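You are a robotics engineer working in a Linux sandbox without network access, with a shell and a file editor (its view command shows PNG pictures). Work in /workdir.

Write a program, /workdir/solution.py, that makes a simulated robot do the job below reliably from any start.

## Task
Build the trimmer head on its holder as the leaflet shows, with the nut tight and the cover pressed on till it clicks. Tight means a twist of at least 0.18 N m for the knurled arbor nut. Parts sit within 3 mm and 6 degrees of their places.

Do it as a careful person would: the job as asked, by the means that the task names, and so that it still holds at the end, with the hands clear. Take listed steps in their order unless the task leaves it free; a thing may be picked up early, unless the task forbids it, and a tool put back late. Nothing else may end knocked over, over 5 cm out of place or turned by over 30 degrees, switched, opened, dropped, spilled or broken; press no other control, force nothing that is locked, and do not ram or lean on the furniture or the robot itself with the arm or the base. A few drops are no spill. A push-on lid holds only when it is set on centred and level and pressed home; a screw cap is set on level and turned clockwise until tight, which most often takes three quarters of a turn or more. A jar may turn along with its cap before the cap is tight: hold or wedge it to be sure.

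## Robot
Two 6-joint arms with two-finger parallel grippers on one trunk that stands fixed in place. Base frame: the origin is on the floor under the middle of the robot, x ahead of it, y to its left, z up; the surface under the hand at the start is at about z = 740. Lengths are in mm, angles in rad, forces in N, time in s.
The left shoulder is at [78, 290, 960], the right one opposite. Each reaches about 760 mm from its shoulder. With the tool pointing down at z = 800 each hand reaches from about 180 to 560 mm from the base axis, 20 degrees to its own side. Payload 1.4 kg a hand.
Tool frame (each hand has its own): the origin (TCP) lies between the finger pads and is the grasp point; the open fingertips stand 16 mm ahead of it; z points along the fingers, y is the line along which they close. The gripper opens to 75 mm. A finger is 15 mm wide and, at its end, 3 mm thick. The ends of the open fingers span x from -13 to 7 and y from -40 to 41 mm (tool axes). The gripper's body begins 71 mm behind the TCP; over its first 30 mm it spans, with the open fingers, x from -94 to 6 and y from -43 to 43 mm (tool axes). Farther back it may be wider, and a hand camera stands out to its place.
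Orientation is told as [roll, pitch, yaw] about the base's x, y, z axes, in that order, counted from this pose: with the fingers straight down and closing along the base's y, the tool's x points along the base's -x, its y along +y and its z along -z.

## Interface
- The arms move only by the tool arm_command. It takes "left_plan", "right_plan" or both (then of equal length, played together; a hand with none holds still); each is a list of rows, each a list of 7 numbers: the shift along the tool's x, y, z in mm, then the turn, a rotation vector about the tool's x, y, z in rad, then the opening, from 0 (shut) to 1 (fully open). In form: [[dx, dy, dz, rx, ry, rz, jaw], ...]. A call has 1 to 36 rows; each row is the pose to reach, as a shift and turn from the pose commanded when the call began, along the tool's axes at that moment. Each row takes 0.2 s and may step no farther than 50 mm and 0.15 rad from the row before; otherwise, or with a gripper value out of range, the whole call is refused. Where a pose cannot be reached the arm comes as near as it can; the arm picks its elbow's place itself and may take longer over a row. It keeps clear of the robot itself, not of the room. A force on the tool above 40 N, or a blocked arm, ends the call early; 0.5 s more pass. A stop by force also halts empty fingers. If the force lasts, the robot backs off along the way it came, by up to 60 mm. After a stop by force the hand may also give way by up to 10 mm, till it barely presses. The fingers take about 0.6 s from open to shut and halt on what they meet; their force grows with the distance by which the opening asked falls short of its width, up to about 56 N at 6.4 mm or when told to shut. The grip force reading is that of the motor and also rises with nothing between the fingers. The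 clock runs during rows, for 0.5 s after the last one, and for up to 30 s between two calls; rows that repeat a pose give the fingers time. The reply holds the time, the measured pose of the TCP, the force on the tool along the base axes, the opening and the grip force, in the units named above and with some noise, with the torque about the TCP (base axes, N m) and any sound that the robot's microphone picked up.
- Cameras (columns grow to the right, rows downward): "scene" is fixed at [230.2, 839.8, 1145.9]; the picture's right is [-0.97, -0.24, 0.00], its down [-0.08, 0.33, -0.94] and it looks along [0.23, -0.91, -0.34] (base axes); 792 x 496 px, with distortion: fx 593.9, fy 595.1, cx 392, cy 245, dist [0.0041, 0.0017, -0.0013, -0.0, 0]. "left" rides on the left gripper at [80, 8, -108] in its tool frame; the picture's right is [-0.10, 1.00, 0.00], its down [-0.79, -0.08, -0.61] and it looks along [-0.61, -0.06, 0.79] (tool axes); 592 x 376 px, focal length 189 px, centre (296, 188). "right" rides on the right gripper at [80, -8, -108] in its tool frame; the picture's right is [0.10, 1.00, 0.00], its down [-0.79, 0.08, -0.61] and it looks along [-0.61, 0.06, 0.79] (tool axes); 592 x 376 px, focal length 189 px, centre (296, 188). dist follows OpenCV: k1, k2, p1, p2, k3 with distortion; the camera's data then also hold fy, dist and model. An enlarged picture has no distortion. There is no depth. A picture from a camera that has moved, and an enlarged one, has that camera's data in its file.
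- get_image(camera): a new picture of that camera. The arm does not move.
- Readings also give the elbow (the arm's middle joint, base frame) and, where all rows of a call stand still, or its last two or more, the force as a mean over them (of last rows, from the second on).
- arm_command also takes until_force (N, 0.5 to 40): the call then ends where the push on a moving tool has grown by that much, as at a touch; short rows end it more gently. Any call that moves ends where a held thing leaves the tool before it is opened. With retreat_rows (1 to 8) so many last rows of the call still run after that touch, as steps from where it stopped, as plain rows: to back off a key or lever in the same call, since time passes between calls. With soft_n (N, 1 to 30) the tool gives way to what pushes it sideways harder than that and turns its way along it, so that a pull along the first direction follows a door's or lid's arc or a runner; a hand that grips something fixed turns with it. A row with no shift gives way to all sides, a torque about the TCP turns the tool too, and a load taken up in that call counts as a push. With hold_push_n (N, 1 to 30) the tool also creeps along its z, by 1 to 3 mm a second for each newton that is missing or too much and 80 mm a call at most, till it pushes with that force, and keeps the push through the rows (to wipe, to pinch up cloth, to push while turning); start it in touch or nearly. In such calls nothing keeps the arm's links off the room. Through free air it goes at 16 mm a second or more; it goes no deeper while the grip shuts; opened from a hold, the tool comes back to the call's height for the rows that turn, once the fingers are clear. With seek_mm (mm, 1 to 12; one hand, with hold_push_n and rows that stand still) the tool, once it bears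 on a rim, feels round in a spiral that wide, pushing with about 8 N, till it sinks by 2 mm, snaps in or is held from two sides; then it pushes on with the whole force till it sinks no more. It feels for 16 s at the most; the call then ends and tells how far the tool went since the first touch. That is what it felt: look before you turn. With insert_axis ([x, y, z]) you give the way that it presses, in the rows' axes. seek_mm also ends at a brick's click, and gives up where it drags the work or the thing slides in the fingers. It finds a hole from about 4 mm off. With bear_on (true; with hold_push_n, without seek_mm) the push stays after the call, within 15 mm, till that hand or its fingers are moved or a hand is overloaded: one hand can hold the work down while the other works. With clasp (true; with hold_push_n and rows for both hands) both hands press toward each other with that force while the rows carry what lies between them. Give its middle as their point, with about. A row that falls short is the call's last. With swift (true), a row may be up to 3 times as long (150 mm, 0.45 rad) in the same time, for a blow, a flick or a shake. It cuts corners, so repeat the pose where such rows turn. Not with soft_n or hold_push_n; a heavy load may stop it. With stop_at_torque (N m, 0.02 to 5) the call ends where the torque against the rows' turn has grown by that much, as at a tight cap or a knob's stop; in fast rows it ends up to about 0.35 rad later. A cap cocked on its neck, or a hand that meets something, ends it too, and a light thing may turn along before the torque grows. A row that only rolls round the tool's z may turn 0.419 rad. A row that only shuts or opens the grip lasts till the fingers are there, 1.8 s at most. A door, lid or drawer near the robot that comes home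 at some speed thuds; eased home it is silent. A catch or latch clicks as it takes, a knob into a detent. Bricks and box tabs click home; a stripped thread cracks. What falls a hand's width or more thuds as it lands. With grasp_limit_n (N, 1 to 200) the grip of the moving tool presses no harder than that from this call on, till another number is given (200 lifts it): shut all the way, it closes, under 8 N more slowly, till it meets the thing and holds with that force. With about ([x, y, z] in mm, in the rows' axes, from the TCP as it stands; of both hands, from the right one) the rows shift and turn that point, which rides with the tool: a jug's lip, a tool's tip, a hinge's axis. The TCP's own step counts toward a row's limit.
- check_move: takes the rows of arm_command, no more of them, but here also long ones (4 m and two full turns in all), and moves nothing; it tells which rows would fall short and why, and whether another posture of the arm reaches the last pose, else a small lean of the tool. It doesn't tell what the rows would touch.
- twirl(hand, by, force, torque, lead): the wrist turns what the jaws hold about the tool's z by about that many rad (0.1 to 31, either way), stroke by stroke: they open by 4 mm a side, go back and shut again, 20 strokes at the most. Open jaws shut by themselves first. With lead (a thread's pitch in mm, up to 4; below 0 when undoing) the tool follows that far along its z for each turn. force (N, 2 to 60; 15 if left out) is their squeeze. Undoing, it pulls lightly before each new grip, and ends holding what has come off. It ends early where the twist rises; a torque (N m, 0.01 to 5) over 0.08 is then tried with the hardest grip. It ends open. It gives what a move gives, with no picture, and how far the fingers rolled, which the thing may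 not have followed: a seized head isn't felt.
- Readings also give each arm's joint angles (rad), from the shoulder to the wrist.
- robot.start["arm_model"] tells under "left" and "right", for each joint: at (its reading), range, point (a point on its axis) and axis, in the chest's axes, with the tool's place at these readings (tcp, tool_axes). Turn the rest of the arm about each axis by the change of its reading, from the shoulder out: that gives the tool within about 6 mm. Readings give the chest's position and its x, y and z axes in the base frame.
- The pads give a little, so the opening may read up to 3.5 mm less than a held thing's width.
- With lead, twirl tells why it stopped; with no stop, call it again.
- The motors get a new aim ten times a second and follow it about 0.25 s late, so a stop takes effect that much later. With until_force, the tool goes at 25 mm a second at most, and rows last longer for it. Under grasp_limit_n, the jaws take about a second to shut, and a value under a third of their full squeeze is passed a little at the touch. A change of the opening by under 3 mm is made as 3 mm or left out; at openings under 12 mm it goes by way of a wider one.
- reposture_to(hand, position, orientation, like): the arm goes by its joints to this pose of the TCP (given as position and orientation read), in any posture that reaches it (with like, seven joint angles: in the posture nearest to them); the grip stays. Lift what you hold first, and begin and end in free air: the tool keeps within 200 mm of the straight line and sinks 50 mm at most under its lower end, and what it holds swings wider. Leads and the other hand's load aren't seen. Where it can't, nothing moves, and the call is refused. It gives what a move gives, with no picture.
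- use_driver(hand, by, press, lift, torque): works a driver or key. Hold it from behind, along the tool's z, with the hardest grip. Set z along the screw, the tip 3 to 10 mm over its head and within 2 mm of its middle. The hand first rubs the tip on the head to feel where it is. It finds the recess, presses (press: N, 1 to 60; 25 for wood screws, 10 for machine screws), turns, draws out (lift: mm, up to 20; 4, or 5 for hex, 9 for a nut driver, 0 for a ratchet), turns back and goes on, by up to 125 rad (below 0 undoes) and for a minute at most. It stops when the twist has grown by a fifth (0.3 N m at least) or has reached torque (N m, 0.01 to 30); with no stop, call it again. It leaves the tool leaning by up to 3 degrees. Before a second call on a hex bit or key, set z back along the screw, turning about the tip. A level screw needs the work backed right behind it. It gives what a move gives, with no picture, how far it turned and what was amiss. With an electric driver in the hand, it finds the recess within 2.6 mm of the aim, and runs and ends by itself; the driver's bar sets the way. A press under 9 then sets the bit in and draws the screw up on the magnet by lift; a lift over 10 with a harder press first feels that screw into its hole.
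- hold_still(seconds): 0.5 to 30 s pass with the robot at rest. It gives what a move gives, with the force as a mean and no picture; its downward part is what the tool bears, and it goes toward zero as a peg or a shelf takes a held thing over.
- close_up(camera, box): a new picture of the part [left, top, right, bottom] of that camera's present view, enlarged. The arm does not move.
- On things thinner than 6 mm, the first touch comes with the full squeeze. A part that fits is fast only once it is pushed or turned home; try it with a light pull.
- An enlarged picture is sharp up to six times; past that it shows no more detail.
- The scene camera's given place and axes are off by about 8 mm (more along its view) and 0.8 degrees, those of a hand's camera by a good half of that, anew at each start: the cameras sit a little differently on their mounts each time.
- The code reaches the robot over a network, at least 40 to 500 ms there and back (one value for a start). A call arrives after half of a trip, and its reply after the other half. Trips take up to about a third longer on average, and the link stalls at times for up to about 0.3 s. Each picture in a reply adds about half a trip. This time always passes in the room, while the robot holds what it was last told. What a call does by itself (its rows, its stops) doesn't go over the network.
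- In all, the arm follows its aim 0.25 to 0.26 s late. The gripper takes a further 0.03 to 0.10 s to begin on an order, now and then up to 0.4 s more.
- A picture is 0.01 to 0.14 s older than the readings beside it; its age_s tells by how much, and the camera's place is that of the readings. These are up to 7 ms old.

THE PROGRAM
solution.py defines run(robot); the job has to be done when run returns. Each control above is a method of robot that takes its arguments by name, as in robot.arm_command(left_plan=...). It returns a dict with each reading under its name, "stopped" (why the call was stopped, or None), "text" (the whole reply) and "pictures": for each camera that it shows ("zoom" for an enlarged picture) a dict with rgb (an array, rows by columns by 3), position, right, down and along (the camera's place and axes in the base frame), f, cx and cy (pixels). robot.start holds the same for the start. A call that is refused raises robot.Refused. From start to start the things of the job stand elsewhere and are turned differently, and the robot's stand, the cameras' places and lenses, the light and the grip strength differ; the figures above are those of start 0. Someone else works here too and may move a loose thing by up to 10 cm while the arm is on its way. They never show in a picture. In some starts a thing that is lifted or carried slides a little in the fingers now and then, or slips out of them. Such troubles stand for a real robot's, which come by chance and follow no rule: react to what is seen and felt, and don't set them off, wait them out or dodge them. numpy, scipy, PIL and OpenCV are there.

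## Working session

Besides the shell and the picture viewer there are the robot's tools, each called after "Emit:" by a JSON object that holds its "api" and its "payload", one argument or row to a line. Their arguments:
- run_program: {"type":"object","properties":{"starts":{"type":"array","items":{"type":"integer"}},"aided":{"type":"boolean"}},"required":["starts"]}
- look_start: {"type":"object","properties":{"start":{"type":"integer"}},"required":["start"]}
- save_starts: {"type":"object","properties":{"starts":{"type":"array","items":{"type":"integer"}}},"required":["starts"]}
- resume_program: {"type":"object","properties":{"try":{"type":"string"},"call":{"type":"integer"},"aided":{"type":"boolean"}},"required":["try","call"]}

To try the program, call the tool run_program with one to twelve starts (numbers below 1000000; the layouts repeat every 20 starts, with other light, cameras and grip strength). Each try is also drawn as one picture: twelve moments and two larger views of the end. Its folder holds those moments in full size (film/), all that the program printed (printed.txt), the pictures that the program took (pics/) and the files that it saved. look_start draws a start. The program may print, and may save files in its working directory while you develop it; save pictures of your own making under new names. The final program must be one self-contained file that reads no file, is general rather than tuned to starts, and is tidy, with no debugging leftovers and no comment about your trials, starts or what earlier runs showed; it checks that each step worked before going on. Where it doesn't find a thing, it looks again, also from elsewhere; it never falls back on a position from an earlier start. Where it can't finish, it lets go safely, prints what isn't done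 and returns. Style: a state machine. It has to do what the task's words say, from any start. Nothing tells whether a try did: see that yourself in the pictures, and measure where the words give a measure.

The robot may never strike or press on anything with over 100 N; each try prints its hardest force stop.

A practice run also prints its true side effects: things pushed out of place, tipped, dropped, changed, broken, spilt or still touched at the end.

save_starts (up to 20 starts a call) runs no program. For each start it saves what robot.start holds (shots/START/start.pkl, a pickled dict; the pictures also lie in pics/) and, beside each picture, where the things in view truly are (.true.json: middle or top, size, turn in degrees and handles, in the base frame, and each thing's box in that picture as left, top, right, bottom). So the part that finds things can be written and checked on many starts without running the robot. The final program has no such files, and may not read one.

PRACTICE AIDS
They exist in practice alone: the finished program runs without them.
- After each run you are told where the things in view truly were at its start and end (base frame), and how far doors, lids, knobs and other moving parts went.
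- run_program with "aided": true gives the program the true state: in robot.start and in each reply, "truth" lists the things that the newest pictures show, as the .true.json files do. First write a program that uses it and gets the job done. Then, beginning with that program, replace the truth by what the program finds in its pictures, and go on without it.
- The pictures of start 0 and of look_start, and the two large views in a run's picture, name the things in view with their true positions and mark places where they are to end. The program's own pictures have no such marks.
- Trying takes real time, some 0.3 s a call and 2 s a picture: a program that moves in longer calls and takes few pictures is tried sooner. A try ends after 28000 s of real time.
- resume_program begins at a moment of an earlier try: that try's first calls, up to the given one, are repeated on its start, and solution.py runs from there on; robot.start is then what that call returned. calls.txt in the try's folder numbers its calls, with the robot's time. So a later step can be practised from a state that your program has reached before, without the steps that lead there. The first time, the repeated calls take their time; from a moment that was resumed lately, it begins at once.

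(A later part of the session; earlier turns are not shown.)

```bash
cd /workdir && cat src/45_camera.py src/50_arm.py src/60_bench.py
```

```text
class Camera(Node):
    def __init__(self, name, picture, local, parent=None):
        super().__init__(local, parent)
        self.name, self.whole = name, View(picture, self)
        grey = self.whole.bench_colour()
        self.balance = np.ones(3) if grey is None else grey.mean() / grey

    def box(self, robot, middle, zoom):
        """An enlarged picture around a pixel of the whole view."""
        half = self.whole.size / np.clip(zoom, 1.05, 6) / 2
        middle = np.clip(middle, half, self.whole.size - half)
        reply = robot.close_up(camera=self.name, box=np.r_[middle - half, middle + half].tolist())
        return View(reply["pictures"]["zoom"], self)

    def frame_in(self, robot, points, margin):
        """The closest picture of these points and so many mm around them; None if they are out of sight."""
        pixels, depth = self.whole.project(points)
        if depth.min() < 20 or not self.whole.within(pixels.mean(0)):
            return None
        border = margin * self.whole.f / depth.mean()
        low, high = np.maximum(pixels.min(0) - border, 0), np.minimum(pixels.max(0) + border, self.whole.size)
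        return self.box(robot, (low + high) / 2, (self.whole.size / (high - low)).min())


# ---------------------------------------------------------------- the arms

UPPER_ARM, FOREARM, ELBOW_KINK = 264.0, np.hypot(245, 60), np.arctan2(60, 245)
WRIST_TO_TCP = np.array([44.0, 0.0, 166.3])
JOINT_LOW = np.array([-2.5, -1.5, ELBOW_KINK + 0.1, -1.5, 0.1, -2.0])
JOINT_HIGH = np.array([2.9, 2.0, 3.0, 1.5, 3.05, 2.0])
STIFFNESS = np.array([80, 80, 80, 10, 10, 10]) * 1000.0   # N mm / rad
TRAIL = np.array([4.5, 10, 9, 8, 7, 6]) * 1e-3            # rad by which friction holds a joint behind its aim
PLAY = np.array([2.5, 0, 0, 0, 0, 0]) * 1e-3              # rad by which a link trails its motor
SHAKE = np.array([14, 28, -28, 32, 30, 25]) * 1e-3        # rad of shaking that frees each joint
ROW_LIMIT = np.array([45.0, 0.14])                        # mm and rad in one row of a plan
FULL_GAP = 75.0
PINCH = np.array([-1.5, 0.0, 12.0])                       # the spot of the fingertips that takes a part


class Trouble(Exception):
    """A step did not go as it should."""


def forward(side, joints):
    """The tool's pose at these joint angles, and each joint's twist."""
    s = SIDE[side]
    links = ((frame(SHOULDER * [1, s, 1]), (0, 0, -s)), (shift(20), (0, 1, 0)), (shift(z=UPPER_ARM), (0, 1, 0)),
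             (shift(-60, 0, 245), (0, 1, 0)), (frame((0, 0, 74), [[-1, 0, 0], [0, 0, s], [0, s, 0]]), (s, 0, 0)),
             (np.eye(4), (0, 0, s)))
    pose, points, axes = np.eye(4), [], []
    for (link, axis), angle in zip(links, joints):
        pose = pose @ link @ turn(*np.multiply(axis, angle))
        points.append(pose[:3, 3])
        axes.append(pose[:3, :3] @ axis)
    return pose @ frame(DOWN @ WRIST_TO_TCP, DOWN), np.c_[np.cross(points, axes), axes].T


def jacobian(side, joints, point):
    """How each joint shifts a point of the tool's frame."""
    pose, twists = forward(side, joints)
    return twists[:3] + np.cross(twists[3:].T, apply(pose, point)).T


def inverse(side, pose):
    """The joint angles for a tool pose, elbow up; the elbow comes out straight where it is too far."""
    s = SIDE[side]
    x, y, z = apply(pose, -WRIST_TO_TCP) - SHOULDER * [1, s, 1]
    bearing = np.arctan2(y, x)
    wrist = rot((0, 0, -bearing)) @ pose[:3, :3] @ DOWN
    pitch = np.arctan2(wrist[0, 2], wrist[2, 2])
    out, up = np.hypot(x, y) - 20 + 74 * np.sin(pitch), z + 74 * np.cos(pitch)
    bend = np.arccos(np.clip((out ** 2 + up ** 2 - UPPER_ARM ** 2 - FOREARM ** 2) / (2 * UPPER_ARM * FOREARM), -1, 1))
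    shoulder = np.arctan2(out, up) - np.arctan2(FOREARM * np.sin(bend), UPPER_ARM + FOREARM * np.cos(bend))
    elbow = bend + ELBOW_KINK
    return np.array([-s * bearing, shoulder, elbow, np.pi + pitch - shoulder - elbow,
                     np.pi / 2 - s * np.arcsin(np.clip(wrist[1, 2], -1, 1)), s * np.arctan2(wrist[1, 0], wrist[1, 1])])


def leaning(place, yaw, lean):
    """The tool's pose with its pinch at the place, closing level, the fingers leaning away along the yaw."""
    return frame(place, rot((0, 0, yaw)) @ rot((0, -lean, 0)) @ DOWN) @ frame(-PINCH)


def camera_pose(picture):
    u, _, v = np.linalg.svd(np.c_[picture["right"], picture["down"], picture["along"]])
    return frame(picture["position"], u @ v)


def read_pose(reply, side):
    axes = Rotation.from_euler("xyz", reply[side + "_orientation"]).as_matrix() @ DOWN
    return frame(reply[side + "_position"], axes)


class Hand(Node):
    """A tool's true pose: that of the read joint angles plus offsets, which are its unknowns."""

    units = np.full(6, DEG)

    def __init__(self, side, joints):
        super().__init__(None)
        self.side, self.joints, self.offsets, self.slack = side, joints, np.zeros(6), np.zeros(6)
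        self.nudge(0)

    def twists(self):
        return self.joint_twists

    def nudge(self, step):
        self.offsets = self.offsets + step
        self.local, self.joint_twists = forward(self.side, self.joints + self.offsets + self.slack)

    def follow(self, joints, shaken=False):
        self.slack = np.clip(self.slack + self.joints - joints, -PLAY, PLAY) * (not shaken)
        self.joints = joints
        self.nudge(0)


class Arm:
    """Moves one hand to true poses, making up for the joints' offsets, sag, friction and play."""

    def __init__(self, robot, side, belief):
        self.robot, self.side, self.belief = robot, side, belief
        pose, picture = read_pose(robot.start, side), robot.start["pictures"][side]
        self.hand = Hand(side, inverse(side, pose))
        self.camera = Camera(side, picture, inv(pose) @ camera_pose(picture), self.hand)
        self.fingers = [Node(np.eye(4), self.hand, FINGER) for _ in range(2)]
        self.body = Node(np.eye(4), self.hand, BODY)
        self.doubt_readings()
        self.aim, self.sag, self.empty_sag = self.hand.joints, np.zeros(6), np.zeros(6)
        self.opening, self.parked, self.clicked = FULL_GAP, False, False
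        self.note(robot.start)

    @property
    def pose(self):
        return self.hand.pose

    def doubt_readings(self):
        """The joints may be off by degrees, but so that the fingertips are off by millimetres at an easy pose."""
        self.hand.nudge(-self.hand.offsets)
        self.belief.assume(self.hand, (1.3, 2, 2.5, 3.5, 2.2, 2.2))
        easy = inverse(self.side, frame((300, 220 * SIDE[self.side], 820), DOWN))
        self.belief.tie(self.hand, jacobian(self.side, easy, np.zeros(3)), 7)
        self.belief.assume(self.camera, (3.5, 3.5, 8, 0.5, 0.5, 0.5))

    def note(self, reply):
        """Take in the readings of a reply."""
        joints = inverse(self.side, read_pose(reply, self.side))
        moved = np.abs(joints - self.hand.joints)
        self.belief.loosen(self.hand, (np.minimum(moved / 2, 0.002) + 0.006 * moved + 0.0002) / DEG)
        self.hand.follow(joints)
        self.gap = reply[self.side + "_finger_gap"]
        self.force = np.array(reply.get(self.side + "_mean force", reply[self.side + "_wrist_force"]))
        self.torque = np.array(reply[self.side + "_torque"])
        self.clicked |= bool(re.search("heard.*(snap|click)", reply["text"]))
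        self.fingers[0].local = shift(y=self.gap / 2)
        self.fingers[1].local = shift(y=-self.gap / 2) @ np.diag([1.0, -1, 1, 1])

    def joints_for(self, pose):
        return inverse(self.side, pose) - self.hand.offsets

    def leeway(self, pose):
        """How far, in rad, the tightest joint is from its limit at this pose."""
        joints = inverse(self.side, pose)
        both = np.array([joints, joints - self.hand.offsets])
        return min((both - JOINT_LOW).min(), (JOINT_HIGH - both).min())

    def strain(self, joints, point, force):
        """The change of aim that makes a point of the tool's frame press with this force (N)."""
        return jacobian(self.side, joints, point).T @ force / STIFFNESS

    def at_ease(self):
        """The aim at which no joint is urged to move."""
        return self.hand.joints + self.sag

    def stride(self, one, other):
        """The shift and the turn of the tool between two sets of joint angles."""
        step = as_vector(inv(forward(self.side, one)[0]) @ forward(self.side, other)[0])
        return np.linalg.norm(step.reshape(2, 3), axis=1)

    def play(self, aims, rest=2, **options):
        """Run through these joint aims, one to a row, and stay on the last for so many more rows."""
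        path = [self.aim]
        for aim in np.clip(list(aims) + [aims[-1]] * rest, JOINT_LOW, JOINT_HIGH):
            path += list(np.linspace(path[-1], aim, int((self.stride(path[-1], aim) / ROW_LIMIT).max()) + 2)[1:])
        for batch in np.array_split(path[1:], (len(path) + 34) // 36):
            origin, jaw = inv(forward(self.side, self.aim)[0]), self.opening / FULL_GAP
            rows = [[*as_vector(origin @ forward(self.side, aim)[0]).tolist(), jaw] for aim in batch]
            reply = self.robot.arm_command(**{self.side + "_plan": rows}, **options)
            self.aim, self.parked = batch[-1], False
            self.note(reply)
            if reply["stopped"]:
                self.aim = self.hand.joints
                raise Trouble(reply["stopped"])

    def follow(self, path, push=0.0, point=PINCH, rest=2):
        """Run through these joint angles, aiming ahead by what each joint will trail, and push down by so many N."""
        DEV.before = self.hand.joints  #DEV
        ways = np.tanh(np.diff([self.hand.joints + self.hand.slack, *path], axis=0) / 0.0005)
        strains = [self.strain(joints, point, -push * UP) for joints in path]
        self.play(np.array(path) + self.sag + ways * (TRAIL + PLAY) + strains, rest)
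        DEV.track(self, "follow", path, ways, push, rest)  #DEV
        if np.abs(path[-1] - self.hand.joints).max() > 0.25:
            raise Trouble("the arm is not where it was sent")

    def learn_sag(self, joints, gain):
        """Take it to heart by how much the joints have missed these angles."""
        self.sag = np.clip(self.sag + gain * (joints - self.hand.joints), -0.02, 0.02)

    def go(self, pose, pace=30.0, straight=False, **options):
        """Go to a pose at so many mm a row, evenly in the joints or else in a straight line."""
        if self.leeway(pose) < 0:
            raise Trouble("a pose is out of reach")
        start = self.pose
        first, last = self.joints_for(start), self.joints_for(pose)

        def along(part):
            return self.joints_for(blend(start, pose, part)) if straight else first + (last - first) * part

        samples = [along(part) for part in np.linspace(0, 1, 7)]
        count = int(6 * max((self.stride(a, b) / (pace, 0.1)).max() for a, b in zip(samples, samples[1:]))) + 1
        self.follow([along((k + 1) / count) for k in range(count)], **options)

    def rise(self, height, pace=12.0):
        """Go straight up by so much, or as far as the arm reaches."""
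        while height > 10 and self.leeway(shift(z=height) @ self.pose) < 0.05:
            height -= 2
        self.go(shift(z=height) @ self.pose, pace, straight=True)

    def swing(self, point):
        """How a point of the tool moves for each mm that the shoulder lets it sink, and the turn that this takes."""
        column = jacobian(self.side, self.hand.joints, point)[:, 1]
        return column / -column[2], 1 / -column[2]

    def settle(self, pose, point, above, within):
        """Bring a point of the tool's frame to where the shoulder alone would lower it to its place at the pose.

        Joints that stick cannot be nudged finely, so they are shaken round their aims, ever less, till they rest
        there. Tells whether the arm had to move."""
        goal, sag = apply(pose, point), self.sag
        for tried in range(8):
            here = apply(self.pose, point)
            slope, height = self.swing(point)[0], here[2] - goal[2]
            miss = np.linalg.norm(here + slope * height - goal)
            askew = np.linalg.norm(rotvec(pose[:3, :3] @ self.pose[:3, :3].T))
            if miss < within * (1 + tried / 8) and abs(height - above) < 1.2 + above / 3 and askew < 1.2 * DEG:
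                break
            joints, slack = self.joints_for(shift(*(-slope * above)) @ pose), self.hand.slack
            self.play([joints + self.sag + SHAKE * (-1) ** k * (1 - k / 14) for k in range(15)], rest=1)
            DEV.track(self, "shake", [joints], None, 0, 1)  #DEV
            self.belief.loosen(self.hand, np.abs(slack) / DEG)
            self.hand.follow(self.hand.joints, shaken=True)
            self.learn_sag(joints, 0.4)
        else:
            self.sag = sag
        DEV.log("   settle", tried, "h %.1f" % height, (here + slope * height - goal)[:2], self.sag * 1000)  #DEV
        return tried > 0

    def sink(self, point, depth):
        """Lower a point of the tool by the shoulder alone, so that the other joints stay as they are."""
        shoulder = np.eye(6)[1]
        start, angle = self.at_ease() + shoulder * TRAIL, self.swing(point)[1] * depth
        self.play(np.linspace(start, start + shoulder * angle, int(abs(depth) / 2.5) + 2), rest=3)

    def bear(self, point, push, wiggle=0.0):
        """Press a point of the tool down, and all round sideways, by so many N."""
        forces = [(0, 0, -push * part) for part in (0.3, 0.6, 0.85, 1, 1)]
        if wiggle:
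            sizes = wiggle * np.r_[np.linspace(0.3, 1, 13), 0.8, 0.5, 0.2, 0]
            forces += [rot((0, 0, k * np.pi / 3)) @ (size, 0, -push) for k, size in enumerate(sizes)]
        self.play([self.at_ease() + self.strain(self.hand.joints, point, force) for force in forces], rest=3)

    def relax(self):
        for _ in range(2):
            self.play([self.at_ease()])

    def set_gap(self, gap, **options):
        self.opening = float(np.clip(gap, 0, FULL_GAP))
        self.play([self.at_ease()], rest=3, **options)

    def park_pose(self):
        return leaning((410, SHOULDER[1] * SIDE[self.side], 1195), 0, 70 * DEG)

    def park_by_joints(self):
        """Go to the park pose in a way that also makes the commanded pose known."""
        pose = self.park_pose()
        joints = inverse(self.side, pose)
        reply = self.robot.reposture_to(
            hand=self.side, position=pose[:3, 3].tolist(), like=np.insert(joints, 2, 0).tolist(),
            orientation=Rotation.from_matrix(pose[:3, :3] @ DOWN).as_euler("xyz").tolist())
        self.note(reply)
        self.aim, self.parked = joints, True


# ---------------------------------------------------------------- what is where

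SEEN = 0.15           # least support for a thing to count as seen in a picture
PLAIN = 0.38          # the support that leaves no doubt
LYING = (25, 25, 0.15, 0.1, 0.1, 10)


class Part(Node):
    """A thing of the job; its parent is the bench, a hand or the holder, and None while it is not found."""

    def __init__(self, kind):
        super().__init__(np.eye(4), None, kind.shape)
        self.kind = kind
        self.refuted = []       # places at which the scene's camera is no longer believed to see it

    @property
    def place(self):
        return self.pose[:3, 3]

    @property
    def points(self):
        return apply(self.pose, self.shape.vertices)

    def lose(self, place):
        """It has turned out not to be at this place."""
        self.refuted.append(place)
        self.parent = None


class Workplace:
    """The cameras, the arms and the things, and the ways to see where they are."""

    def __init__(self, robot):
        self.robot, self.belief = robot, Belief()
        picture = robot.start["pictures"]["scene"]
        self.scene = Camera("scene", picture, camera_pose(picture))
        self.bench = Node(shift(z=BENCH_Z))
        self.belief.assume(self.scene, (7, 7, 16, 0.8, 0.8, 0.8))
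        self.belief.assume(self.bench, (0, 0, 1.5, 0.1, 0.1, 0))
        self.arms = {side: Arm(robot, side, self.belief) for side in SIDE}
        self.holder = Part(HOLDER)
        self.parts = [Part(kind) for kind in (CUP, HOUSING, NUT, EYELET, EYELET, SPRING, SPOOL, COVER)]
        for part in [self.holder] + self.parts:
            self.belief.assume(part, LYING)

    def known(self):
        return [part for part in [self.holder] + self.parts if part.parent]

    def blockers(self):
        return self.known() + [node for arm in self.arms.values() for node in arm.fingers + [arm.body]]

    def attach(self, part, parent, pose, spread):
        part.parent, part.local = parent, inv(parent.pose) @ pose
        self.belief.assume(part, spread)

    def match(self, pairs):
        """Fit the outlines of (view, thing) pairs, roughly first where in doubt; gives their supports."""
        for view, thing in pairs:
            doubt = self.doubt(view.node, thing)
            if doubt > 3:
                reach = min(2.5 * doubt, 50)
                grain = max(reach / 35, 0.6)
                score, pose = scan(view, thing, reach, others=self.blockers(), grain=grain, level=False)[0]
                if score > 0.05:
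                    self.belief.observe(view, thing, pose)
        return self.belief.fit(pairs, self.blockers(), widest=6)

    def match_best(self, pairs, keys, node, spread):
        """Match the pairs, and again from other guesses at the node's error while none of the key pairs shows well."""
        before, fits = self.belief.remember(), []
        for guess in range(12):
            self.belief.recall(before)
            self.belief.loosen(node, spread * (guess > 0))
            with self.belief.jolted(node, 1 if guess > 1 else 0):
                supports = dict(zip(pairs, self.match(pairs)))
            score = sum(support * (3 if pair in keys else 1) for pair, support in supports.items())
            fits.append((score * (0.9 if guess else 1), supports, self.belief.remember()))
            if max((supports[pair] for pair in pairs if pair in keys), default=1) > PLAIN:
                break
        _, supports, best = max(fits, key=lambda fit: fit[0])
        self.belief.recall(best)
        DEV.trials = "%d/%d" % (np.argmax([fit[0] for fit in fits]), len(fits))  #DEV
        return supports

    def measure(self, pairs, *guessing):
        """Refine the belief with those (view, thing) pairs that show; gives each pair's support."""
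        pairs = [(view, thing) for view, thing in pairs if view and len(view.outline(thing, self.blockers())[0]) > 9]
        supports, before = {}, self.belief.remember()
        while pairs:
            supports.update(self.match_best(pairs, *guessing))
            if min(supports[pair] for pair in pairs) >= SEEN:
                break
            pairs = [pair for pair in pairs if supports[pair] >= SEEN]
            self.belief.recall(before)
        DEV.measured(self, supports, DEV.trials)  #DEV
        return supports

    def look(self, arm, marks, part=None, fingers=False, astray=None):
        """Measure fixed things and a part with the hand's camera and the scene's.

        Where they show poorly the hand's pose is put in doubt or, given the spread by which it may be astray, the
        part's. Gives the best support of a fixed thing in the hand's picture, and that of the part in any picture."""
        things = marks + [part] * bool(part)
        points = np.concatenate([thing.points for thing in things])
        tips = apply(arm.pose, [(0, y, z) for y in (-arm.gap / 2, arm.gap / 2) for z in (-20, 16)])
        views = [arm.camera.frame_in(self.robot, points, 12 + self.doubt(arm.camera, things[0]))]
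        if marks and part and part.kind.radius < 20:
            views.append(arm.camera.frame_in(self.robot, np.r_[part.points, part.points - 15 * UP], 10))
        views.append(self.scene.frame_in(self.robot, np.r_[tips, points], 12))
        anchors, hand = list(product(views[:1], marks)), list(product(views[-1:], arm.fingers * fingers))
        pairs = list(product(views, things)) + hand
        if astray is None:
            supports = self.measure(pairs, anchors or hand, arm.hand, np.full(6, 0.5))
        else:
            supports = self.measure(pairs, list(product(views, [part])), part, astray)
        return (max((supports.get(pair, 0) for pair in anchors), default=1),
                max(supports.get((view, part), 0) for view in views))

    def doubt(self, camera, thing):
        """The spread, in mm, of where the thing shows to the camera."""
        return self.belief.doubt(camera.whole, thing) / camera.whole.scale(thing)

    def sight_fingers(self, arm):
        """Learn how the hand's camera sits, from the fingers."""
        points = np.concatenate([apply(finger.pose, FINGER.vertices[:16]) for finger in arm.fingers])
        view = arm.camera.frame_in(self.robot, points, 15)
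        supports = self.belief.fit([(view, finger) for finger in arm.fingers], arm.fingers)
        DEV.measured(self, {(view, f): s for f, s in zip(arm.fingers, supports)})  #DEV
        return min(supports)

    # ------------------------------------------------------------ searching

    def pictures_of(self, camera, spots, zoom):
        """Enlarged pictures that together show all of these spots that the camera can see."""
        pixels, depth = camera.whole.project(spots)
        pixels = pixels[camera.whole.within(pixels) & (depth > 30)]
        pixels = pixels[pixels[:, 1] < (camera.whole.size[1] if camera is self.scene else camera.whole.centre[1])]
        views, half = [], 0.42 * camera.whole.size / zoom
        while len(pixels):
            near = pixels[pixels[:, 0] <= pixels[:, 0].min() + 2 * half[0]]
            near = near[near[:, 1] <= near[:, 1].min() + 2 * half[1]]
            middle = (near.min(0) + near.max(0)) / 2
            views.append(camera.box(self.robot, middle, zoom))
            pixels = pixels[np.any(np.abs(pixels - middle) > half + 0.01, axis=1)]
        return views

    def stands_free(self, view, kind, pose):
        """Whether a part could stand here: apart from the other things, not behind one, with bench around it."""
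        eye, middle = view.node.pose[:3, 3], apply(pose, [kind.shape.middle])
        if any(np.linalg.norm(other.place - pose[:3, 3]) < kind.radius + min(other.kind.radius, 55) - 3
               for other in self.known() if other.parent is self.bench):
            return False
        if kind.radius > 20:
            return True
        if any(other.shape.hides(apply(inv(other.pose), eye), apply(inv(other.pose), middle))[0]
               for other in self.blockers()):
            return False
        angles, radius = np.arange(16) * np.pi / 8, 24 * view.scale(Node(pose, shape=kind.shape))
        ring = view.project(middle)[0] + np.c_[np.cos(angles), np.sin(angles)] * radius
        bench = view.bench_colour()
        return bench is None or np.sum(np.abs(view.colours(ring) / bench - 1).max(1) < 0.26) >= 7

    def candidates(self, views, kind, spots):
        """Poses at which the views seem to show this kind of part, the likeliest first."""
        yaws = np.arange(-4, 5) * 8 * DEG if kind is HOLDER else kind.yaws(np.pi / 6) if kind.keyed else [0.0]
        found = []
        for spot in spots:
            view = min(views, key=lambda v: np.abs(v.project(spot)[0] / v.size - 0.5).max())
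            pixel, depth = view.project(spot)
            if not view.within(pixel, -20):
                continue
            cells = [(0, 0)] if depth > 500 else oblong(15, 15)
            for x, y in cells:
                ghost = Node(frame(spot + (x, y, 0)), shape=kind.shape)
                score, pose = scan(view, ghost, 30 / len(cells) ** 0.5, yaws, self.blockers(), grain=1.5)[0]
                if score > 0.04 and view.tinted(kind, pose) > kind.share and self.stands_free(view, kind, pose):
                    found.append((score, pose))
        DEV.log("candidates", kind.name, views[0].node.name, [(round(s, 2), p[:2, 3].round().tolist()) for s, p in sorted(found, key=lambda e: -e[0])[:5]])  #DEV
        return distinct(found, lambda one, other: np.linalg.norm((one - other)[:2, 3]) > 15)

    def fit_around(self, part, view, pose, reach, grain):
        """Put the part in the belief where, near this pose, it best explains the view; gives its support there."""
        kind, part.parent = part.kind, None
        yaws = np.arange(-9, 9) * kind.notch if kind is HOLDER else kind.yaws(kind.notch)
        guesses = distinct(scan(view, Node(pose, shape=kind.shape), reach, yaws, self.blockers(), grain),
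                           lambda one, other: abs(wrap(heading(one) - heading(other), kind.period)) > 1.5 * kind.notch)
        before, fits = self.belief.remember(), []
        for guess in guesses[:6]:
            self.belief.recall(before)
            self.attach(part, self.bench, guess, LYING)
            self.belief.observe(view, part, guess)
            support = self.belief.fit([(view, part)], self.blockers(), widest=max(kind.radius / 10, 2.5))[0]
            fits.append((support > kind.clear, evidence(view, part, self.blockers()), support, self.belief.remember()))
            DEV.log("    guess", kind.name, "yaw %.0f support %.2f evidence %.1f tint %.2f" % (heading(part.pose) / DEG, support, fits[-1][1], view.tinted(kind, part.pose)), part.place)  #DEV
        *_, support, best = max(fits, key=lambda fit: fit[:2])
        self.belief.recall(best)
        return support

    def confirm(self, part, camera, pose, reach=6.0):
        """Take a close picture of where the part may lie, and put it there in the belief if it shows."""
        kind, part.parent = part.kind, None
        view = camera.frame_in(self.robot, apply(pose, kind.shape.vertices), reach + 8)
        if not view:
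            return False
        before = self.belief.remember()
        support = self.fit_around(part, view, pose, reach, np.clip(reach * kind.radius / 500, 0.7, 1.4))
        if kind is HOUSING and support > SEEN:
            support = self.fit_around(part, view, part.pose, 1.4, 0.7)
        if support > kind.clear and view.tinted(kind, part.pose) > kind.share:
            DEV.measured(self, {(view, part): 1}, "confirmed")  #DEV
            return True
        self.belief.recall(before)
        return False

    def search(self, parts, camera, spots):
        """Look for these parts around the spots, the big ones first; one that does not show stays as it was."""
        views = self.pictures_of(camera, spots, 2.0)
        for part in sorted(parts, key=lambda p: -p.kind.radius * p.kind.height) if views else []:
            before, part.parent = part.parent, None
            near = spots if part is not self.holder else spots[np.abs(spots[:, 1]) < 200]
            poses = [pose for pose in self.candidates(views, part.kind, near) if camera is not self.scene
                     or all(np.linalg.norm(pose[:3, 3] - place) > 20 for place in part.refuted)]
            if not any(self.confirm(part, camera, pose) for pose in poses[:3]):
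                part.parent = before

    # ------------------------------------------------------------ keeping clear

    def obstacles(self, without=None):
        """Upright cylinders (x, y, radius, top) around the things on the bench and the holder."""
        rows = [(*part.place[:2], part.kind.radius + 1, part.points[:, 2].max())
                for part in self.known() if part not in (without, self.holder) and not isinstance(part.parent, Hand)]
        if self.holder.parent:
            posts = [(0, 0, 27, 69), (0, 0, 43, 24), (0, 0, 66, 6), (45, 0, 19, 50), (75, 0, 19, 56), (105, 0, 19, 56)]
            posts += [(x, y, *size) for x, y in oblong(44, 54) for size in ((7, 13), (16, 6))]
            rows += [(*apply(self.holder.pose, (x, y, 0))[:2], radius, BENCH_Z + top) for x, y, radius, top in posts]
        return np.array(rows).reshape(-1, 4)


def hand_spheres(gap):
    """Balls (x, y, z, radius) in the tool's frame that cover the low parts of a hand."""
    finger = [(2, 2, 13, 4), (-5, 2, 13, 4), (2, 3, 0, 5), (-16, 3, 0, 5), (0, 6, -18, 8), (-32, 6, -18, 8),
              (-4, 13, -45, 13), (-45, 13, -42, 13), (-85, 13, -53, 13)]
    balls = [(x, side * (y + gap / 2), z, r) for x, y, z, r in finger for side in (1, -1)]
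    balls += [(-4, y, -71, 14) for y in (-32, 0, 32)] + [(87, 0, -118, 22), (50, 0, -120, 12), (15, 0, -120, 12)]
    return np.array(balls, float)


def clearance(pose, balls, obstacles):
    """The least distance, in mm, from the balls at this pose of the tool to the obstacles."""
    centres = apply(pose, balls[:, :3])[:, None]
    aside = np.linalg.norm(centres[..., :2] - obstacles[:, :2], axis=2) - obstacles[:, 2]
    return float(np.min(np.maximum(aside, centres[..., 2] - obstacles[:, 3]) - balls[:, 3:], initial=100))
```

```bash
cd /workdir && sed -n 1,330p src/70_job.py
```

```text
# ---------------------------------------------------------------- the job

HOVER = 50.0          # height over a grip from which the part is looked at
SPARE = 22.0          # how much wider than a part the fingers open for it
SKEW = 20 * DEG       # most by which the closing fingers are trusted to turn an eyelet
NUT_LEAN = 37 * DEG
PITCH = 1.5
TIGHT = 0.25          # N m: the 0.18 that is asked and a margin
PATIENCE = 8          # setbacks with one part before the job is given up
OVERVIEWS = (((500, 170), -10), ((440, 260), 5), ((560, 300), 0), ((420, 60), -35))


@dataclass
class Grasp:
    arm: Arm
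    yaw: float          # of the hand as it takes the part
    lean: float
    aside: float        # where the pinch is along the closing line, from the part's axis
    skew: float         # by how much the fingers are turned against the part's faces
    seat_yaw: float     # of the hand as it puts the part in

    @property
    def square(self):
        """Whether the part can be fitted from this grasp, and not just moved."""
        return abs(self.skew) < SKEW

    def opening(self, kind):
        return min(kind.grip_width + SPARE + 5 * min(abs(self.skew), 1), FULL_GAP)

    def pose(self, kind, foot, yaw):
        return leaning(foot + rot((0, 0, yaw)) @ (0, self.aside, kind.grip_height), yaw, self.lean)

    def resembles(self, other):
        same_hold = other is not None and (other.arm, other.aside) == (self.arm, self.aside)
        return same_hold and abs(other.yaw - self.yaw) < 15 * DEG


class Job:
    """A state machine: each state is a method that does its step, checks it and returns the next state."""

    def __init__(self, robot):
        self.robot, self.world = robot, Workplace(robot)
        self.todo = list(self.world.parts)
        self.calibrated = False
        self.begin_part()

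    def begin_part(self):
        self.grasp = None       # how the part at hand is taken
        self.origin = None      # the hand's pose that took it off the bench
        self.lost_over_seat = False
        self.fastened = False   # whether the nut was felt tight, or the cover heard to click
        self.tried = []         # grasps that came to nothing
        self.setbacks = self.landings = 0

    @property
    def part(self):
        return self.todo[0]

    @property
    def arm(self):
        return self.grasp.arm

    def fitted(self, kind):
        return [part for part in self.world.parts if part.kind is kind and part not in self.todo]

    # ------------------------------------------------------------ getting about

    def travel(self, arm, goal, carrying=None):
        """Take the hand to the goal, as high over the things as it takes."""
        for other in self.world.arms.values():
            if other is not arm and not other.parked:
                self.park(other)
        self.cross(arm, goal, carrying)

    def park(self, arm):
        self.cross(arm, arm.park_pose())
        arm.park_by_joints()

    def park_both(self):
        for arm in self.world.arms.values():
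            if not arm.parked:
                self.park(arm)

    def cross(self, arm, goal, carrying=None):
        balls, obstacles = hand_spheres(max(arm.gap, arm.opening)), self.world.obstacles()
        if carrying:
            rim = apply(carrying.local, carrying.shape.vertices[::3])
            balls = np.r_[balls, np.c_[rim, np.zeros(len(rim))]]

        def raised(pose, level):
            pose = shift(z=max(level - pose[2, 3], 0)) @ pose
            inward = SHOULDER[:2] * (1, SIDE[arm.side]) - pose[:2, 3]
            steps = (shift(*(inward * part)) @ pose for part in np.arange(0, 0.5, 0.01))
            return next((step for step in steps if arm.leeway(step) > 0.08), pose)

        for level in np.arange(BENCH_Z + 90, BENCH_Z + 260, 10):
            ends = [raised(pose, level) for pose in (arm.pose, goal)]
            path = np.linspace(*(inverse(arm.side, pose) for pose in ends), 30)[1:-1]
            if min(clearance(forward(arm.side, joints)[0], balls, obstacles) for joints in path) > 20:
                break
        if ends[0][2, 3] > arm.pose[2, 3] + 3:
            arm.go(ends[0], 20, straight=True, rest=0)
        if ends[1][2, 3] > goal[2, 3] + 3:
            arm.go(ends[1], rest=1)
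            arm.go(goal, 15, straight=True)
        else:
            arm.go(goal)

    # ------------------------------------------------------------ planning a grasp

    def seat_of(self, part):
        """The pose in which the part is home."""
        holder = self.world.holder.pose
        if part.kind in (CUP, HOUSING, NUT, SPRING):
            return holder @ shift(z=part.kind.seat) @ turn(z=np.pi / 2)
        housing = self.fitted(HOUSING)[0]
        level = upright((*housing.place[:2], holder[2, 3] + part.kind.seat), heading(housing.pose))
        if part.kind is not EYELET:
            return level
        slots = sorted((level @ shift(x) for x in (45, -45)), key=lambda slot: slot[1, 3])
        taken = [eyelet.place for eyelet in self.fitted(EYELET)]
        return next(slot for slot in slots if all(np.linalg.norm(slot[:3, 3] - place) > 30 for place in taken))

    def plan(self, part, like=None):
        """The grasp that is easiest on the arm and keeps farthest from the other things; rather one like the given."""
        kind, seat = part.kind, self.seat_of(part)
        obstacles = self.world.obstacles(without=part)

        def effort(arm, pose, lift):
            leeway = min(arm.leeway(pose), arm.leeway(shift(z=lift) @ pose))
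            joints = inverse(arm.side, pose)
            return (np.inf if leeway < 0.1 else 0.3 / leeway) + (joints[4] - np.pi / 2) ** 2 + 0.4 * joints[5] ** 2

        def crowding(pose, gap):
            room = clearance(pose, hand_spheres(gap), obstacles)
            return np.inf if room < 1 else 16 / room

        options = []
        yaws = np.arange(-120, 121, 6) * DEG
        for arm, lean, aside in product(self.world.arms.values(), np.arange(22, 50, 3) * DEG,
                                        {kind.grip_aside, -kind.grip_aside}):
            grasp = Grasp(arm, 0, lean, aside, 0, 0)

            def placing(yaw):
                return effort(arm, grasp.pose(kind, seat[:3, 3], yaw), kind.entry - kind.seat + 25)

            if not kind.keyed:
                best = min(yaws, key=placing)
                ways = [(yaw, 0, best) for yaw in yaws]
            else:
                across = heading(part.pose) + np.pi / 2
                skews = np.arange(-90, 90, 6) * DEG if kind is EYELET else [0]
                angles = [0] if kind is EYELET else np.arange(42, 139, 6) * DEG
                ways = [(wrap(across + angle + half + skew), skew, wrap(heading(seat) + np.pi / 2 + angle, np.pi))
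                        for angle in angles for half in (0, np.pi) for skew in skews]
            for yaw, skew, seat_yaw in ways:
                pose = grasp.pose(kind, part.place, yaw)
                cost = 0.5 * effort(arm, pose, HOVER)
                if cost < np.inf:
                    option = Grasp(arm, yaw, lean, aside, skew, seat_yaw)
                    cost += crowding(pose, option.opening(kind)) + 2 * lean ** 2
                    cost += placing(seat_yaw) + 4 * abs(skew) if option.square else 6 + 3 * abs(np.sin(2 * skew))
                    cost += 0.3 * sum(map(option.resembles, self.tried)) - 1.5 * option.resembles(like)
                    options.append((cost, option))
        cost, grasp = min(options, key=lambda option: option[0], default=(np.inf, None))
        if cost == np.inf:
            raise Trouble(f"no hand can get at the {kind.name}")
        DEV.log("plan", kind.name, grasp.arm.side, np.round([cost, grasp.yaw / DEG, grasp.lean / DEG, grasp.aside, grasp.skew / DEG, grasp.seat_yaw / DEG], 1))  #DEV
        return grasp

    def grip_pose(self):
        return self.grasp.pose(self.part.kind, self.part.place, self.grasp.yaw)

    def hover(self, gap):
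        """Go over the part with the fingers this far apart."""
        self.arm.opening = min(gap, FULL_GAP)
        self.travel(self.arm, shift(z=HOVER) @ self.grip_pose())

    def hand_pose_for(self, height):
        """The hand's pose that has the held part over its seat, with its foot at this height on the holder."""
        part = self.part
        seat = self.seat_of(part)
        yaw = self.grasp.seat_yaw + heading(leaning((0, 0, 0), 0, self.grasp.lean) @ part.local)
        if part.kind.keyed:
            yaw += wrap(heading(seat) - yaw, np.pi)
        return upright(seat[:3, 3] + UP * (height - part.kind.seat), yaw) @ inv(part.local)

    # ------------------------------------------------------------ how the part at hand stands

    def height(self):
        """How high the part's foot is on the holder."""
        return self.part.place[2] - self.world.holder.place[2]

    def miss(self):
        """How far the part's foot is from being over its seat."""
        return np.linalg.norm((self.part.place - self.seat_of(self.part)[:3, 3])[:2])

    def is_entered(self):
        return self.height() < self.part.kind.entry - 2

    def is_upright_over_seat(self):
        part = self.part
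        twist = wrap(heading(part.pose) - heading(self.seat_of(part)), np.pi) * part.kind.keyed
        return self.miss() < 2.5 and tilt(part.pose) < 5 * DEG and abs(twist) < 5 * DEG

    def is_home(self):
        return self.is_upright_over_seat() and abs(self.height() - self.part.kind.seat) < 2

    def is_done(self):
        return self.is_home() and (self.fastened or self.part.kind not in (NUT, COVER))

    def is_gripped(self):
        width = self.part.kind.grip_width
        widest = width if self.grasp.square else 2 * self.part.kind.radius
        return self.arm.opening == 0 and max(width / 2, width - 4) < self.arm.gap < widest + 4

    def squaring(self):
        """By how much the closing fingers turn the part."""
        if self.part.kind is EYELET and self.grasp.square:
            return wrap(self.grasp.yaw - np.pi / 2 - heading(self.part.pose), np.pi)
        return 0.0

    def freedom(self):
        """How the part's pose may vary for each mm that it slides; the fingers keep an eyelet's flat faces square."""
        clamped = self.part.kind is EYELET and self.grasp.square and self.arm.opening == 0
        return np.array((0.15, 1, 1, 1.5, 0.2, 0.2) if clamped else (1, 1, 1, 1.5, 1.5, 1.5))

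    def sight(self, marks):
        """Measure the part along with these things; tells whether it shows, if need be some way from where it was."""
        world, part = self.world, self.part
        world.belief.loosen(part, 0.3 * self.freedom())
        anchored, shown = world.look(self.arm, marks, part)
        if anchored > HOLDER.clear and shown < PLAIN:
            anchored, shown = world.look(self.arm, marks, part, astray=4 * self.freedom())
        return anchored > HOLDER.clear and shown > 0.9 * part.kind.clear

    def watch(self):
        """Measure the part against the holder."""
        if not self.sight([self.world.holder] + self.fitted(HOUSING)):
            raise Trouble(f"the {self.part.kind.name} is not where it should be")
        DEV.log("watch h %.1f" % self.height(), (self.part.place - self.seat_of(self.part)[:3, 3])[:2], "tilt %.1f" % (tilt(self.part.pose) / DEG), self.arm.force)  #DEV

    def seek(self, part):
        """Look for a thing with the hands' cameras, from one place after another."""
        world = self.world
        for arm, ((x, y), yaw) in product(world.arms.values(), OVERVIEWS):
            if not part.parent:
                sign, arm.opening = SIDE[arm.side], FULL_GAP
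                self.travel(arm, leaning((x, y * sign, BENCH_Z + 160), yaw * sign * DEG, 25 * DEG))
                world.search([part], arm.camera, bench_spots(arm.pose[:3, 3], 230))
        if not part.parent:
            part.refuted.clear()
            raise Trouble(f"the {part.kind.name} is nowhere to be seen")

    # ------------------------------------------------------------ states: getting ready

    def survey(self):
        world = self.world
        for arm in world.arms.values():
            arm.park_by_joints()
        world.search(world.parts + [world.holder], world.scene, bench_spots())
        self.seek(world.holder)
        return self.calibrate

    def calibrate(self):
        """Each hand looks at its fingers and at the holder from two sides, which shows its true pose."""
        world, holder = self.world, self.world.holder
        for side in ("right", "left"):
            arm, sign = world.arms[side], SIDE[side]
            for (x, y, z), yaw, lean, gap in (((-45, 45, 150), -35, 28, FULL_GAP), ((-20, 10, 125), 5, 38, 20)):
                arm.opening = gap
                self.travel(arm, leaning(holder.place + (x, y * sign, z), yaw * sign * DEG, lean * DEG))
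                world.sight_fingers(arm)
                if world.look(arm, [holder], fingers=True)[0] < 1.25 * HOLDER.clear:
                    holder.lose(holder.place)
                    arm.doubt_readings()
                    raise Trouble(f"the {side} hand does not see the holder")
        self.calibrated = True
        return self.find

    # ------------------------------------------------------------ states: fetching a part

    def find(self):
        world, part = self.world, self.part
        if not part.parent and self.lost_over_seat and self.shows_on_seat():
            return self.check
        if not part.parent:
            self.park_both()
            world.search(self.todo, world.scene, bench_spots())
        self.seek(part)
        return self.approach

    def shows_on_seat(self):
        """Whether a part that has left the hand lies at its seat."""
        world, part, seat = self.world, self.part, self.seat_of(self.part)
        self.arm.opening = FULL_GAP
        self.travel(self.arm, shift(z=HOVER + 10) @ self.grasp.pose(part.kind, seat[:3, 3], self.grasp.seat_yaw))
        for height in (part.kind.seat, (part.kind.seat + part.kind.entry) / 2, part.kind.entry):
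            world.attach(part, world.holder, shift(z=height - part.kind.seat) @ seat, (2, 2, 3, 3, 3, 3))
            if self.sight([world.holder] + self.fitted(HOUSING)):
                return True
        part.parent = None
        return False

    def approach(self):
        """Come down over the part in two stages, measuring it anew at each."""
        world, part, kind = self.world, self.part, self.part.kind
        self.grasp = self.plan(part)
        self.hover(self.grasp.opening(kind))
        expected, reach = part.pose, np.clip(2.5 * world.doubt(self.arm.camera, part), 14, 30)
        if not world.confirm(part, self.arm.camera, expected, reach):
            part.lose(expected[:3, 3])
            raise Trouble(f"the {kind.name} is not where it was seen")
        world.look(self.arm, [], part, fingers=True)
        before, self.grasp = self.grasp, self.plan(part, like=self.grasp)
        if not self.grasp.resembles(before):
            self.hover(self.grasp.opening(kind))
        self.arm.opening = self.grasp.opening(kind)
        self.arm.go(shift(z=kind.height - kind.grip_height + 16) @ self.grip_pose(), 12, straight=True)
        world.belief.loosen(part, np.array((1, 1, 0, 0, 0, 3)))
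        if world.look(self.arm, [], part, fingers=True)[1] < 0.9 * kind.clear:
            part.parent = None
            raise Trouble(f"the {kind.name} is gone from under the hand")
        self.origin, self.lost_over_seat = self.grip_pose(), False
        return self.take

    def take(self):
        world, arm, part, kind = self.world, self.arm, self.part, self.part.kind
        goal = self.grip_pose()
        arm.go(shift(z=4) @ goal, 6, straight=True)
```

```bash
cd /workdir && sed -n 331,620p src/70_job.py
```

```text
        arm.settle(goal, PINCH, 0, 1.2)
        DEV.log("grip error", DEV.error(arm.pose, goal, PINCH), arm.force)  #DEV
        arm.set_gap(0, grasp_limit_n=kind.squeeze if self.grasp.square else 5)
        arm.play([arm.aim], rest=3)
        DEV.log("gap", arm.gap, arm.force)  #DEV
        held = inv(goal) @ upright(part.place, heading(part.pose) + self.squaring())
        held[[0, 2], 3] = apply(inv(arm.pose), part.place)[[0, 2]]
        world.attach(part, arm.hand, arm.pose @ held, 1.5 * self.freedom())
        arm.empty_sag, arm.clicked, self.landings = arm.sag, False, 0
        if not self.is_gripped():
            raise Trouble(f"the fingers have not got the {kind.name}")
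        arm.rise(25)
        if not self.grasp.square:
            return self.move_aside
        expected = part.pose  #DEV
        if not self.sight([]):
            raise Trouble(f"the {kind.name} has not come along")
        DEV.log("in hand", DEV.error(part.pose, expected), arm.gap)  #DEV
        return self.carry

    def move_aside(self):
        """Set a part that could only be taken askew down where a hand has room to take it squarely."""
        arm, start = self.arm, apply(self.origin, PINCH) * (1, 1, 0) + UP * BENCH_Z
        obstacles = self.world.obstacles()

        def awkwardness(spot):
            room = np.min(np.linalg.norm(obstacles[:, :2] - spot[:2], axis=1) - obstacles[:, 2])
            reachable = arm.leeway(frame(spot - start) @ self.origin) > 0.25
            off_centre = np.hypot(spot[0] - 470, spot[1] - 200 * SIDE[arm.side])
            return off_centre + 10 * max(60 - room, 0) + 1000 * (not reachable)

        self.origin = frame(min(bench_spots(), key=awkwardness) - start) @ self.origin
        self.put_back()
        if not self.is_gripped():
            self.part.parent = None
            raise Trouble(f"the {self.part.kind.name} has left the hand")
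        arm.set_gap(arm.gap + 16)
        self.setbacks += 1
        return self.approach

    def carry(self):
        kind = self.part.kind
        self.travel(self.arm, self.hand_pose_for(kind.entry + kind.hover + 16), self.part)
        for housing in self.fitted(HOUSING):
            self.world.belief.loosen(housing, np.array((0.7, 0.7, 0.2, 0.3, 0.3, 2)))
        self.watch()
        return self.align

    # ------------------------------------------------------------ states: fitting a part

    def align(self):
        """Bring the part over its seat, first sideways and then down to just above what guides it."""
        arm, kind = self.arm, self.part.kind
        if self.miss() > 4:
            arm.go(self.hand_pose_for(self.height()), 3, straight=True, rest=1)
        arm.go(self.hand_pose_for(kind.entry + kind.hover + 2), 6, straight=True)
        for looked in range(4):
            foot, play = self.part.local[:3, 3], kind.play * (1 + looked / 6)
            moved = arm.settle(self.hand_pose_for(kind.entry), foot, kind.hover, play)
            if looked and not moved:
                break
            self.watch()
            if self.height() > kind.entry + 1.5 * kind.hover + 4:
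                return self.lift_off
        return self.insert

    def insert(self):
        """Lower the part into what guides it, and work it loose where it catches."""
        arm, kind, foot = self.arm, self.part.kind, self.part.local[:3, 3]
        arm.sink(foot, self.height() - kind.entry + 6)
        DEV.log("sunk h %.1f" % self.height(), "%.1f" % self.miss(), arm.force)  #DEV
        if not self.is_entered():
            arm.bear(foot, 3, wiggle=2)
            DEV.log("wiggled h %.1f" % self.height(), "%.1f" % self.miss(), arm.force)  #DEV
        while self.is_entered() and self.height() > kind.seat + 1:
            before = self.height()
            arm.go(self.hand_pose_for(max(before - 8, kind.seat)), 3, straight=True, push=1, point=foot)
            DEV.log("lower h %.1f" % self.height(), "%.1f" % self.miss(), arm.force)  #DEV
            if self.height() > before - 1.5:
                arm.bear(foot, 3, wiggle=2)
                DEV.log("wiggled h %.1f" % self.height(), "%.1f" % self.miss(), arm.force)  #DEV
                if self.height() > before - 1.5:
                    break
        self.watch()
        if not (self.is_entered() and self.is_upright_over_seat()):
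            return self.lift_off
        return self.start_thread if kind is NUT else self.press

    def lift_off(self):
        self.landings += 1
        if self.landings > 5:
            raise Trouble(f"the {self.part.kind.name} does not go in")
        self.arm.rise(max(self.part.kind.entry - self.height(), 0) + 10, 5)
        self.watch()
        return self.align

    def press(self):
        """Push ever harder till the part is home and, if it is the cover, has clicked."""
        arm, part = self.arm, self.part
        pushes = [8, 14, 20, 26, 32] if part.kind is COVER else [6, 12, 18, 24]
        while not (self.is_home() and (arm.clicked or part.kind is not COVER)):
            if not pushes or not self.is_upright_over_seat():
                return self.lift_off
            arm.bear(part.local[:3, 3], pushes.pop(0), wiggle=0 if self.is_home() else 2)
            DEV.log("pressed h %.1f" % self.height(), "%.1f" % self.miss(), arm.force, arm.clicked)  #DEV
            arm.relax()
            self.watch()
        self.fastened = True
        return self.release

    def release(self):
        world, arm, part = self.world, self.arm, self.part
        world.attach(part, world.holder, part.pose, (1, 1, 2, 1.5, 1.5, 2))
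        arm.set_gap(part.kind.grip_width + 10)
        arm.sag = arm.empty_sag
        arm.rise(part.kind.entry - part.kind.seat + 25)
        self.watch()
        return self.check

    def check(self):
        """With the hand off it, the part has to be home."""
        if not self.is_done():
            self.count_setback(f"the {self.part.kind.name} is not home")
            return self.retake
        self.todo.pop(0)
        self.begin_part()
        return self.find if self.todo else self.finish

    def retake(self):
        """Come down again over a part that lies on the holder."""
        part = self.part
        self.grasp = replace(self.grasp, yaw=self.grasp.seat_yaw, skew=0)
        self.hover(part.kind.grip_width + 14)
        self.watch()
        if self.is_done():
            return self.check
        if part.kind is NUT and self.is_entered() and self.is_upright_over_seat():
            self.arm.go(self.nut_pose(self.grasp.yaw), 6, straight=True)
            return self.screw
        return self.take

    # ------------------------------------------------------------ states: the nut

    def nut_pose(self, yaw):
        return leaning(self.part.place + UP * (NUT.grip_height - 1), yaw, NUT_LEAN)

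    def stroke_ends(self):
        """The hand's yaws between which it can turn the nut clockwise."""
        yaws = [yaw for yaw in np.arange(-120, 121, 3) * DEG if self.arm.leeway(self.nut_pose(yaw)) > 0.33]
        if len(yaws) < 10:
            raise Trouble("the hand has no room to turn the nut")
        return yaws[-1], yaws[0]

    def wind(self, end, step=0.085, push=0.0):
        """Turn the hand about the nut's axis to this yaw, easing in and out; gives the twist against it."""
        arm, start = self.arm, self.grasp.yaw
        phases = np.linspace(0, np.pi, int(abs(end - start) / step) + 2)[1:]
        yaws, self.grasp.yaw = start + (end - start) * (1 - np.cos(phases)) / 2, end
        arm.follow([arm.joints_for(self.nut_pose(yaw)) for yaw in yaws], push, rest=2)
        DEV.log("  wind", DEV.error(arm.pose, self.nut_pose(end), PINCH), arm.force, arm.torque[2], arm.gap)  #DEV
        return arm.torque[2]

    def wind_back(self, end):
        """Let go of the nut and turn the open hand back to this yaw."""
        arm = self.arm
        arm.set_gap(NUT.grip_width + 14)
        self.wind(end)
        arm.learn_sag(arm.joints_for(self.nut_pose(end)), 0.2)
        if np.linalg.norm(apply(arm.pose, PINCH) - apply(self.nut_pose(end), PINCH)) > 3:
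            arm.settle(self.nut_pose(end), PINCH, 0, 2)

    def start_thread(self):
        world, nut = self.world, self.part
        place = self.seat_of(nut)[:3, 3] + UP * (self.height() - NUT.seat)
        world.attach(nut, world.holder, upright(place), (0.5, 0.5, 2, 1, 1, 1))
        self.grasp.yaw, self.arm.sag = self.grasp.seat_yaw, self.arm.empty_sag
        self.wind(self.stroke_ends()[1], push=2)
        return self.screw

    def screw(self):
        """Run the nut down some strokes, and see that it follows."""
        arm, nut = self.arm, self.part
        high, low = self.stroke_ends()
        drop = PITCH * (high - low) / (2 * np.pi)
        before = np.inf
        while True:
            self.wind_back(high)
            self.world.belief.loosen(nut, np.array((0, 0, 1.5, 0, 0, 0)))
            self.watch()
            stalled, before = self.height() > before - drop, self.height()
            if before < NUT.seat + (2 if stalled else 0.6):
                return self.tighten
            if stalled:
                self.count_setback("the nut does not take the thread")
                return self.take
            for stroke in range(int(np.clip((before - NUT.seat) / drop, 1, 5))):
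                if stroke:
                    self.wind_back(high)
                arm.set_gap(0, grasp_limit_n=NUT.squeeze)
                self.wind(low, push=1)
                nut.nudge(np.r_[0, 0, -drop, 0, 0, 0])

    def tighten(self):
        """Turn on in small steps till the twist, less what the empty hand reads there, is well over what is asked."""
        arm = self.arm
        high, low = self.stroke_ends()
        yaws = np.arange(high, low, -10 * DEG)[1:]
        idle = [self.wind(yaw, 0.05) for yaw in yaws]
        for _ in range(8):
            self.wind_back(high)
            for squeeze in (NUT.squeeze, 38):
                arm.set_gap(0, grasp_limit_n=squeeze)
            firm = 0
            for yaw, friction in zip(yaws, idle):
                firm += self.wind(yaw, 0.05, push=1) > max(friction, np.median(idle)) + TIGHT
                if firm == 2:
                    self.fastened = True
                    return self.release
                if arm.gap < NUT.grip_width - 2.3:
                    break
        raise Trouble("the nut does not get tight")

    # ------------------------------------------------------------ states: mishaps and the end

    def count_setback(self, reason):
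        print("setback:", reason)
        DEV.log("SETBACK", reason)  #DEV
        self.setbacks += 1

    def put_back(self):
        """Set the held part down on the bench where it was taken."""
        arm, part = self.arm, self.part
        lowest = apply(self.origin @ part.local, part.shape.vertices)[:, 2].min()
        pose = shift(z=self.world.bench.pose[2, 3] - lowest) @ self.origin
        self.travel(arm, shift(z=15) @ pose, part)
        arm.go(pose, 4, straight=True, push=1)
        self.world.attach(part, self.world.bench, upright(part.place, heading(part.pose)), LYING)

    def let_go(self):
        """Leave the part safely and get the hand clear."""
        arm, part = self.arm, self.part
        if part.parent is arm.hand and self.is_gripped():
            self.sight([])
            self.put_back()
        elif part.parent is arm.hand:
            self.lost_over_seat, part.parent = self.miss() < 70, None
        arm.set_gap(max(arm.gap, part.kind.grip_width + 14))
        arm.sag = arm.empty_sag
        self.park(arm)

    def recover(self):
        if not self.calibrated:
            self.park_both()
            return self.survey
        if self.grasp:
            self.tried.append(replace(self.grasp))
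            self.let_go()
        return self.retake if self.part.parent is self.world.holder else self.find

    def give_up(self):
        print("not done:", ", ".join(part.kind.name for part in self.todo))
        if self.grasp:
            self.let_go()
        self.park_both()

    def finish(self):
        self.park_both()
        print("the trimmer head is built")

    def run(self, state=None):
        state = state or self.survey
        while state:
            DEV.enter(self, state)  #DEV
            try:
                state = state()
            except (Trouble, self.robot.Refused, ValueError) as trouble:
                DEV.log(traceback.format_exc() if isinstance(trouble, ValueError) else "")  #DEV
                self.count_setback(trouble)
                state = None if state in (self.give_up, self.finish) else self.recover
            if state and self.setbacks > PATIENCE:
                state = self.give_up


def run(robot):
    Job(robot).run()
```

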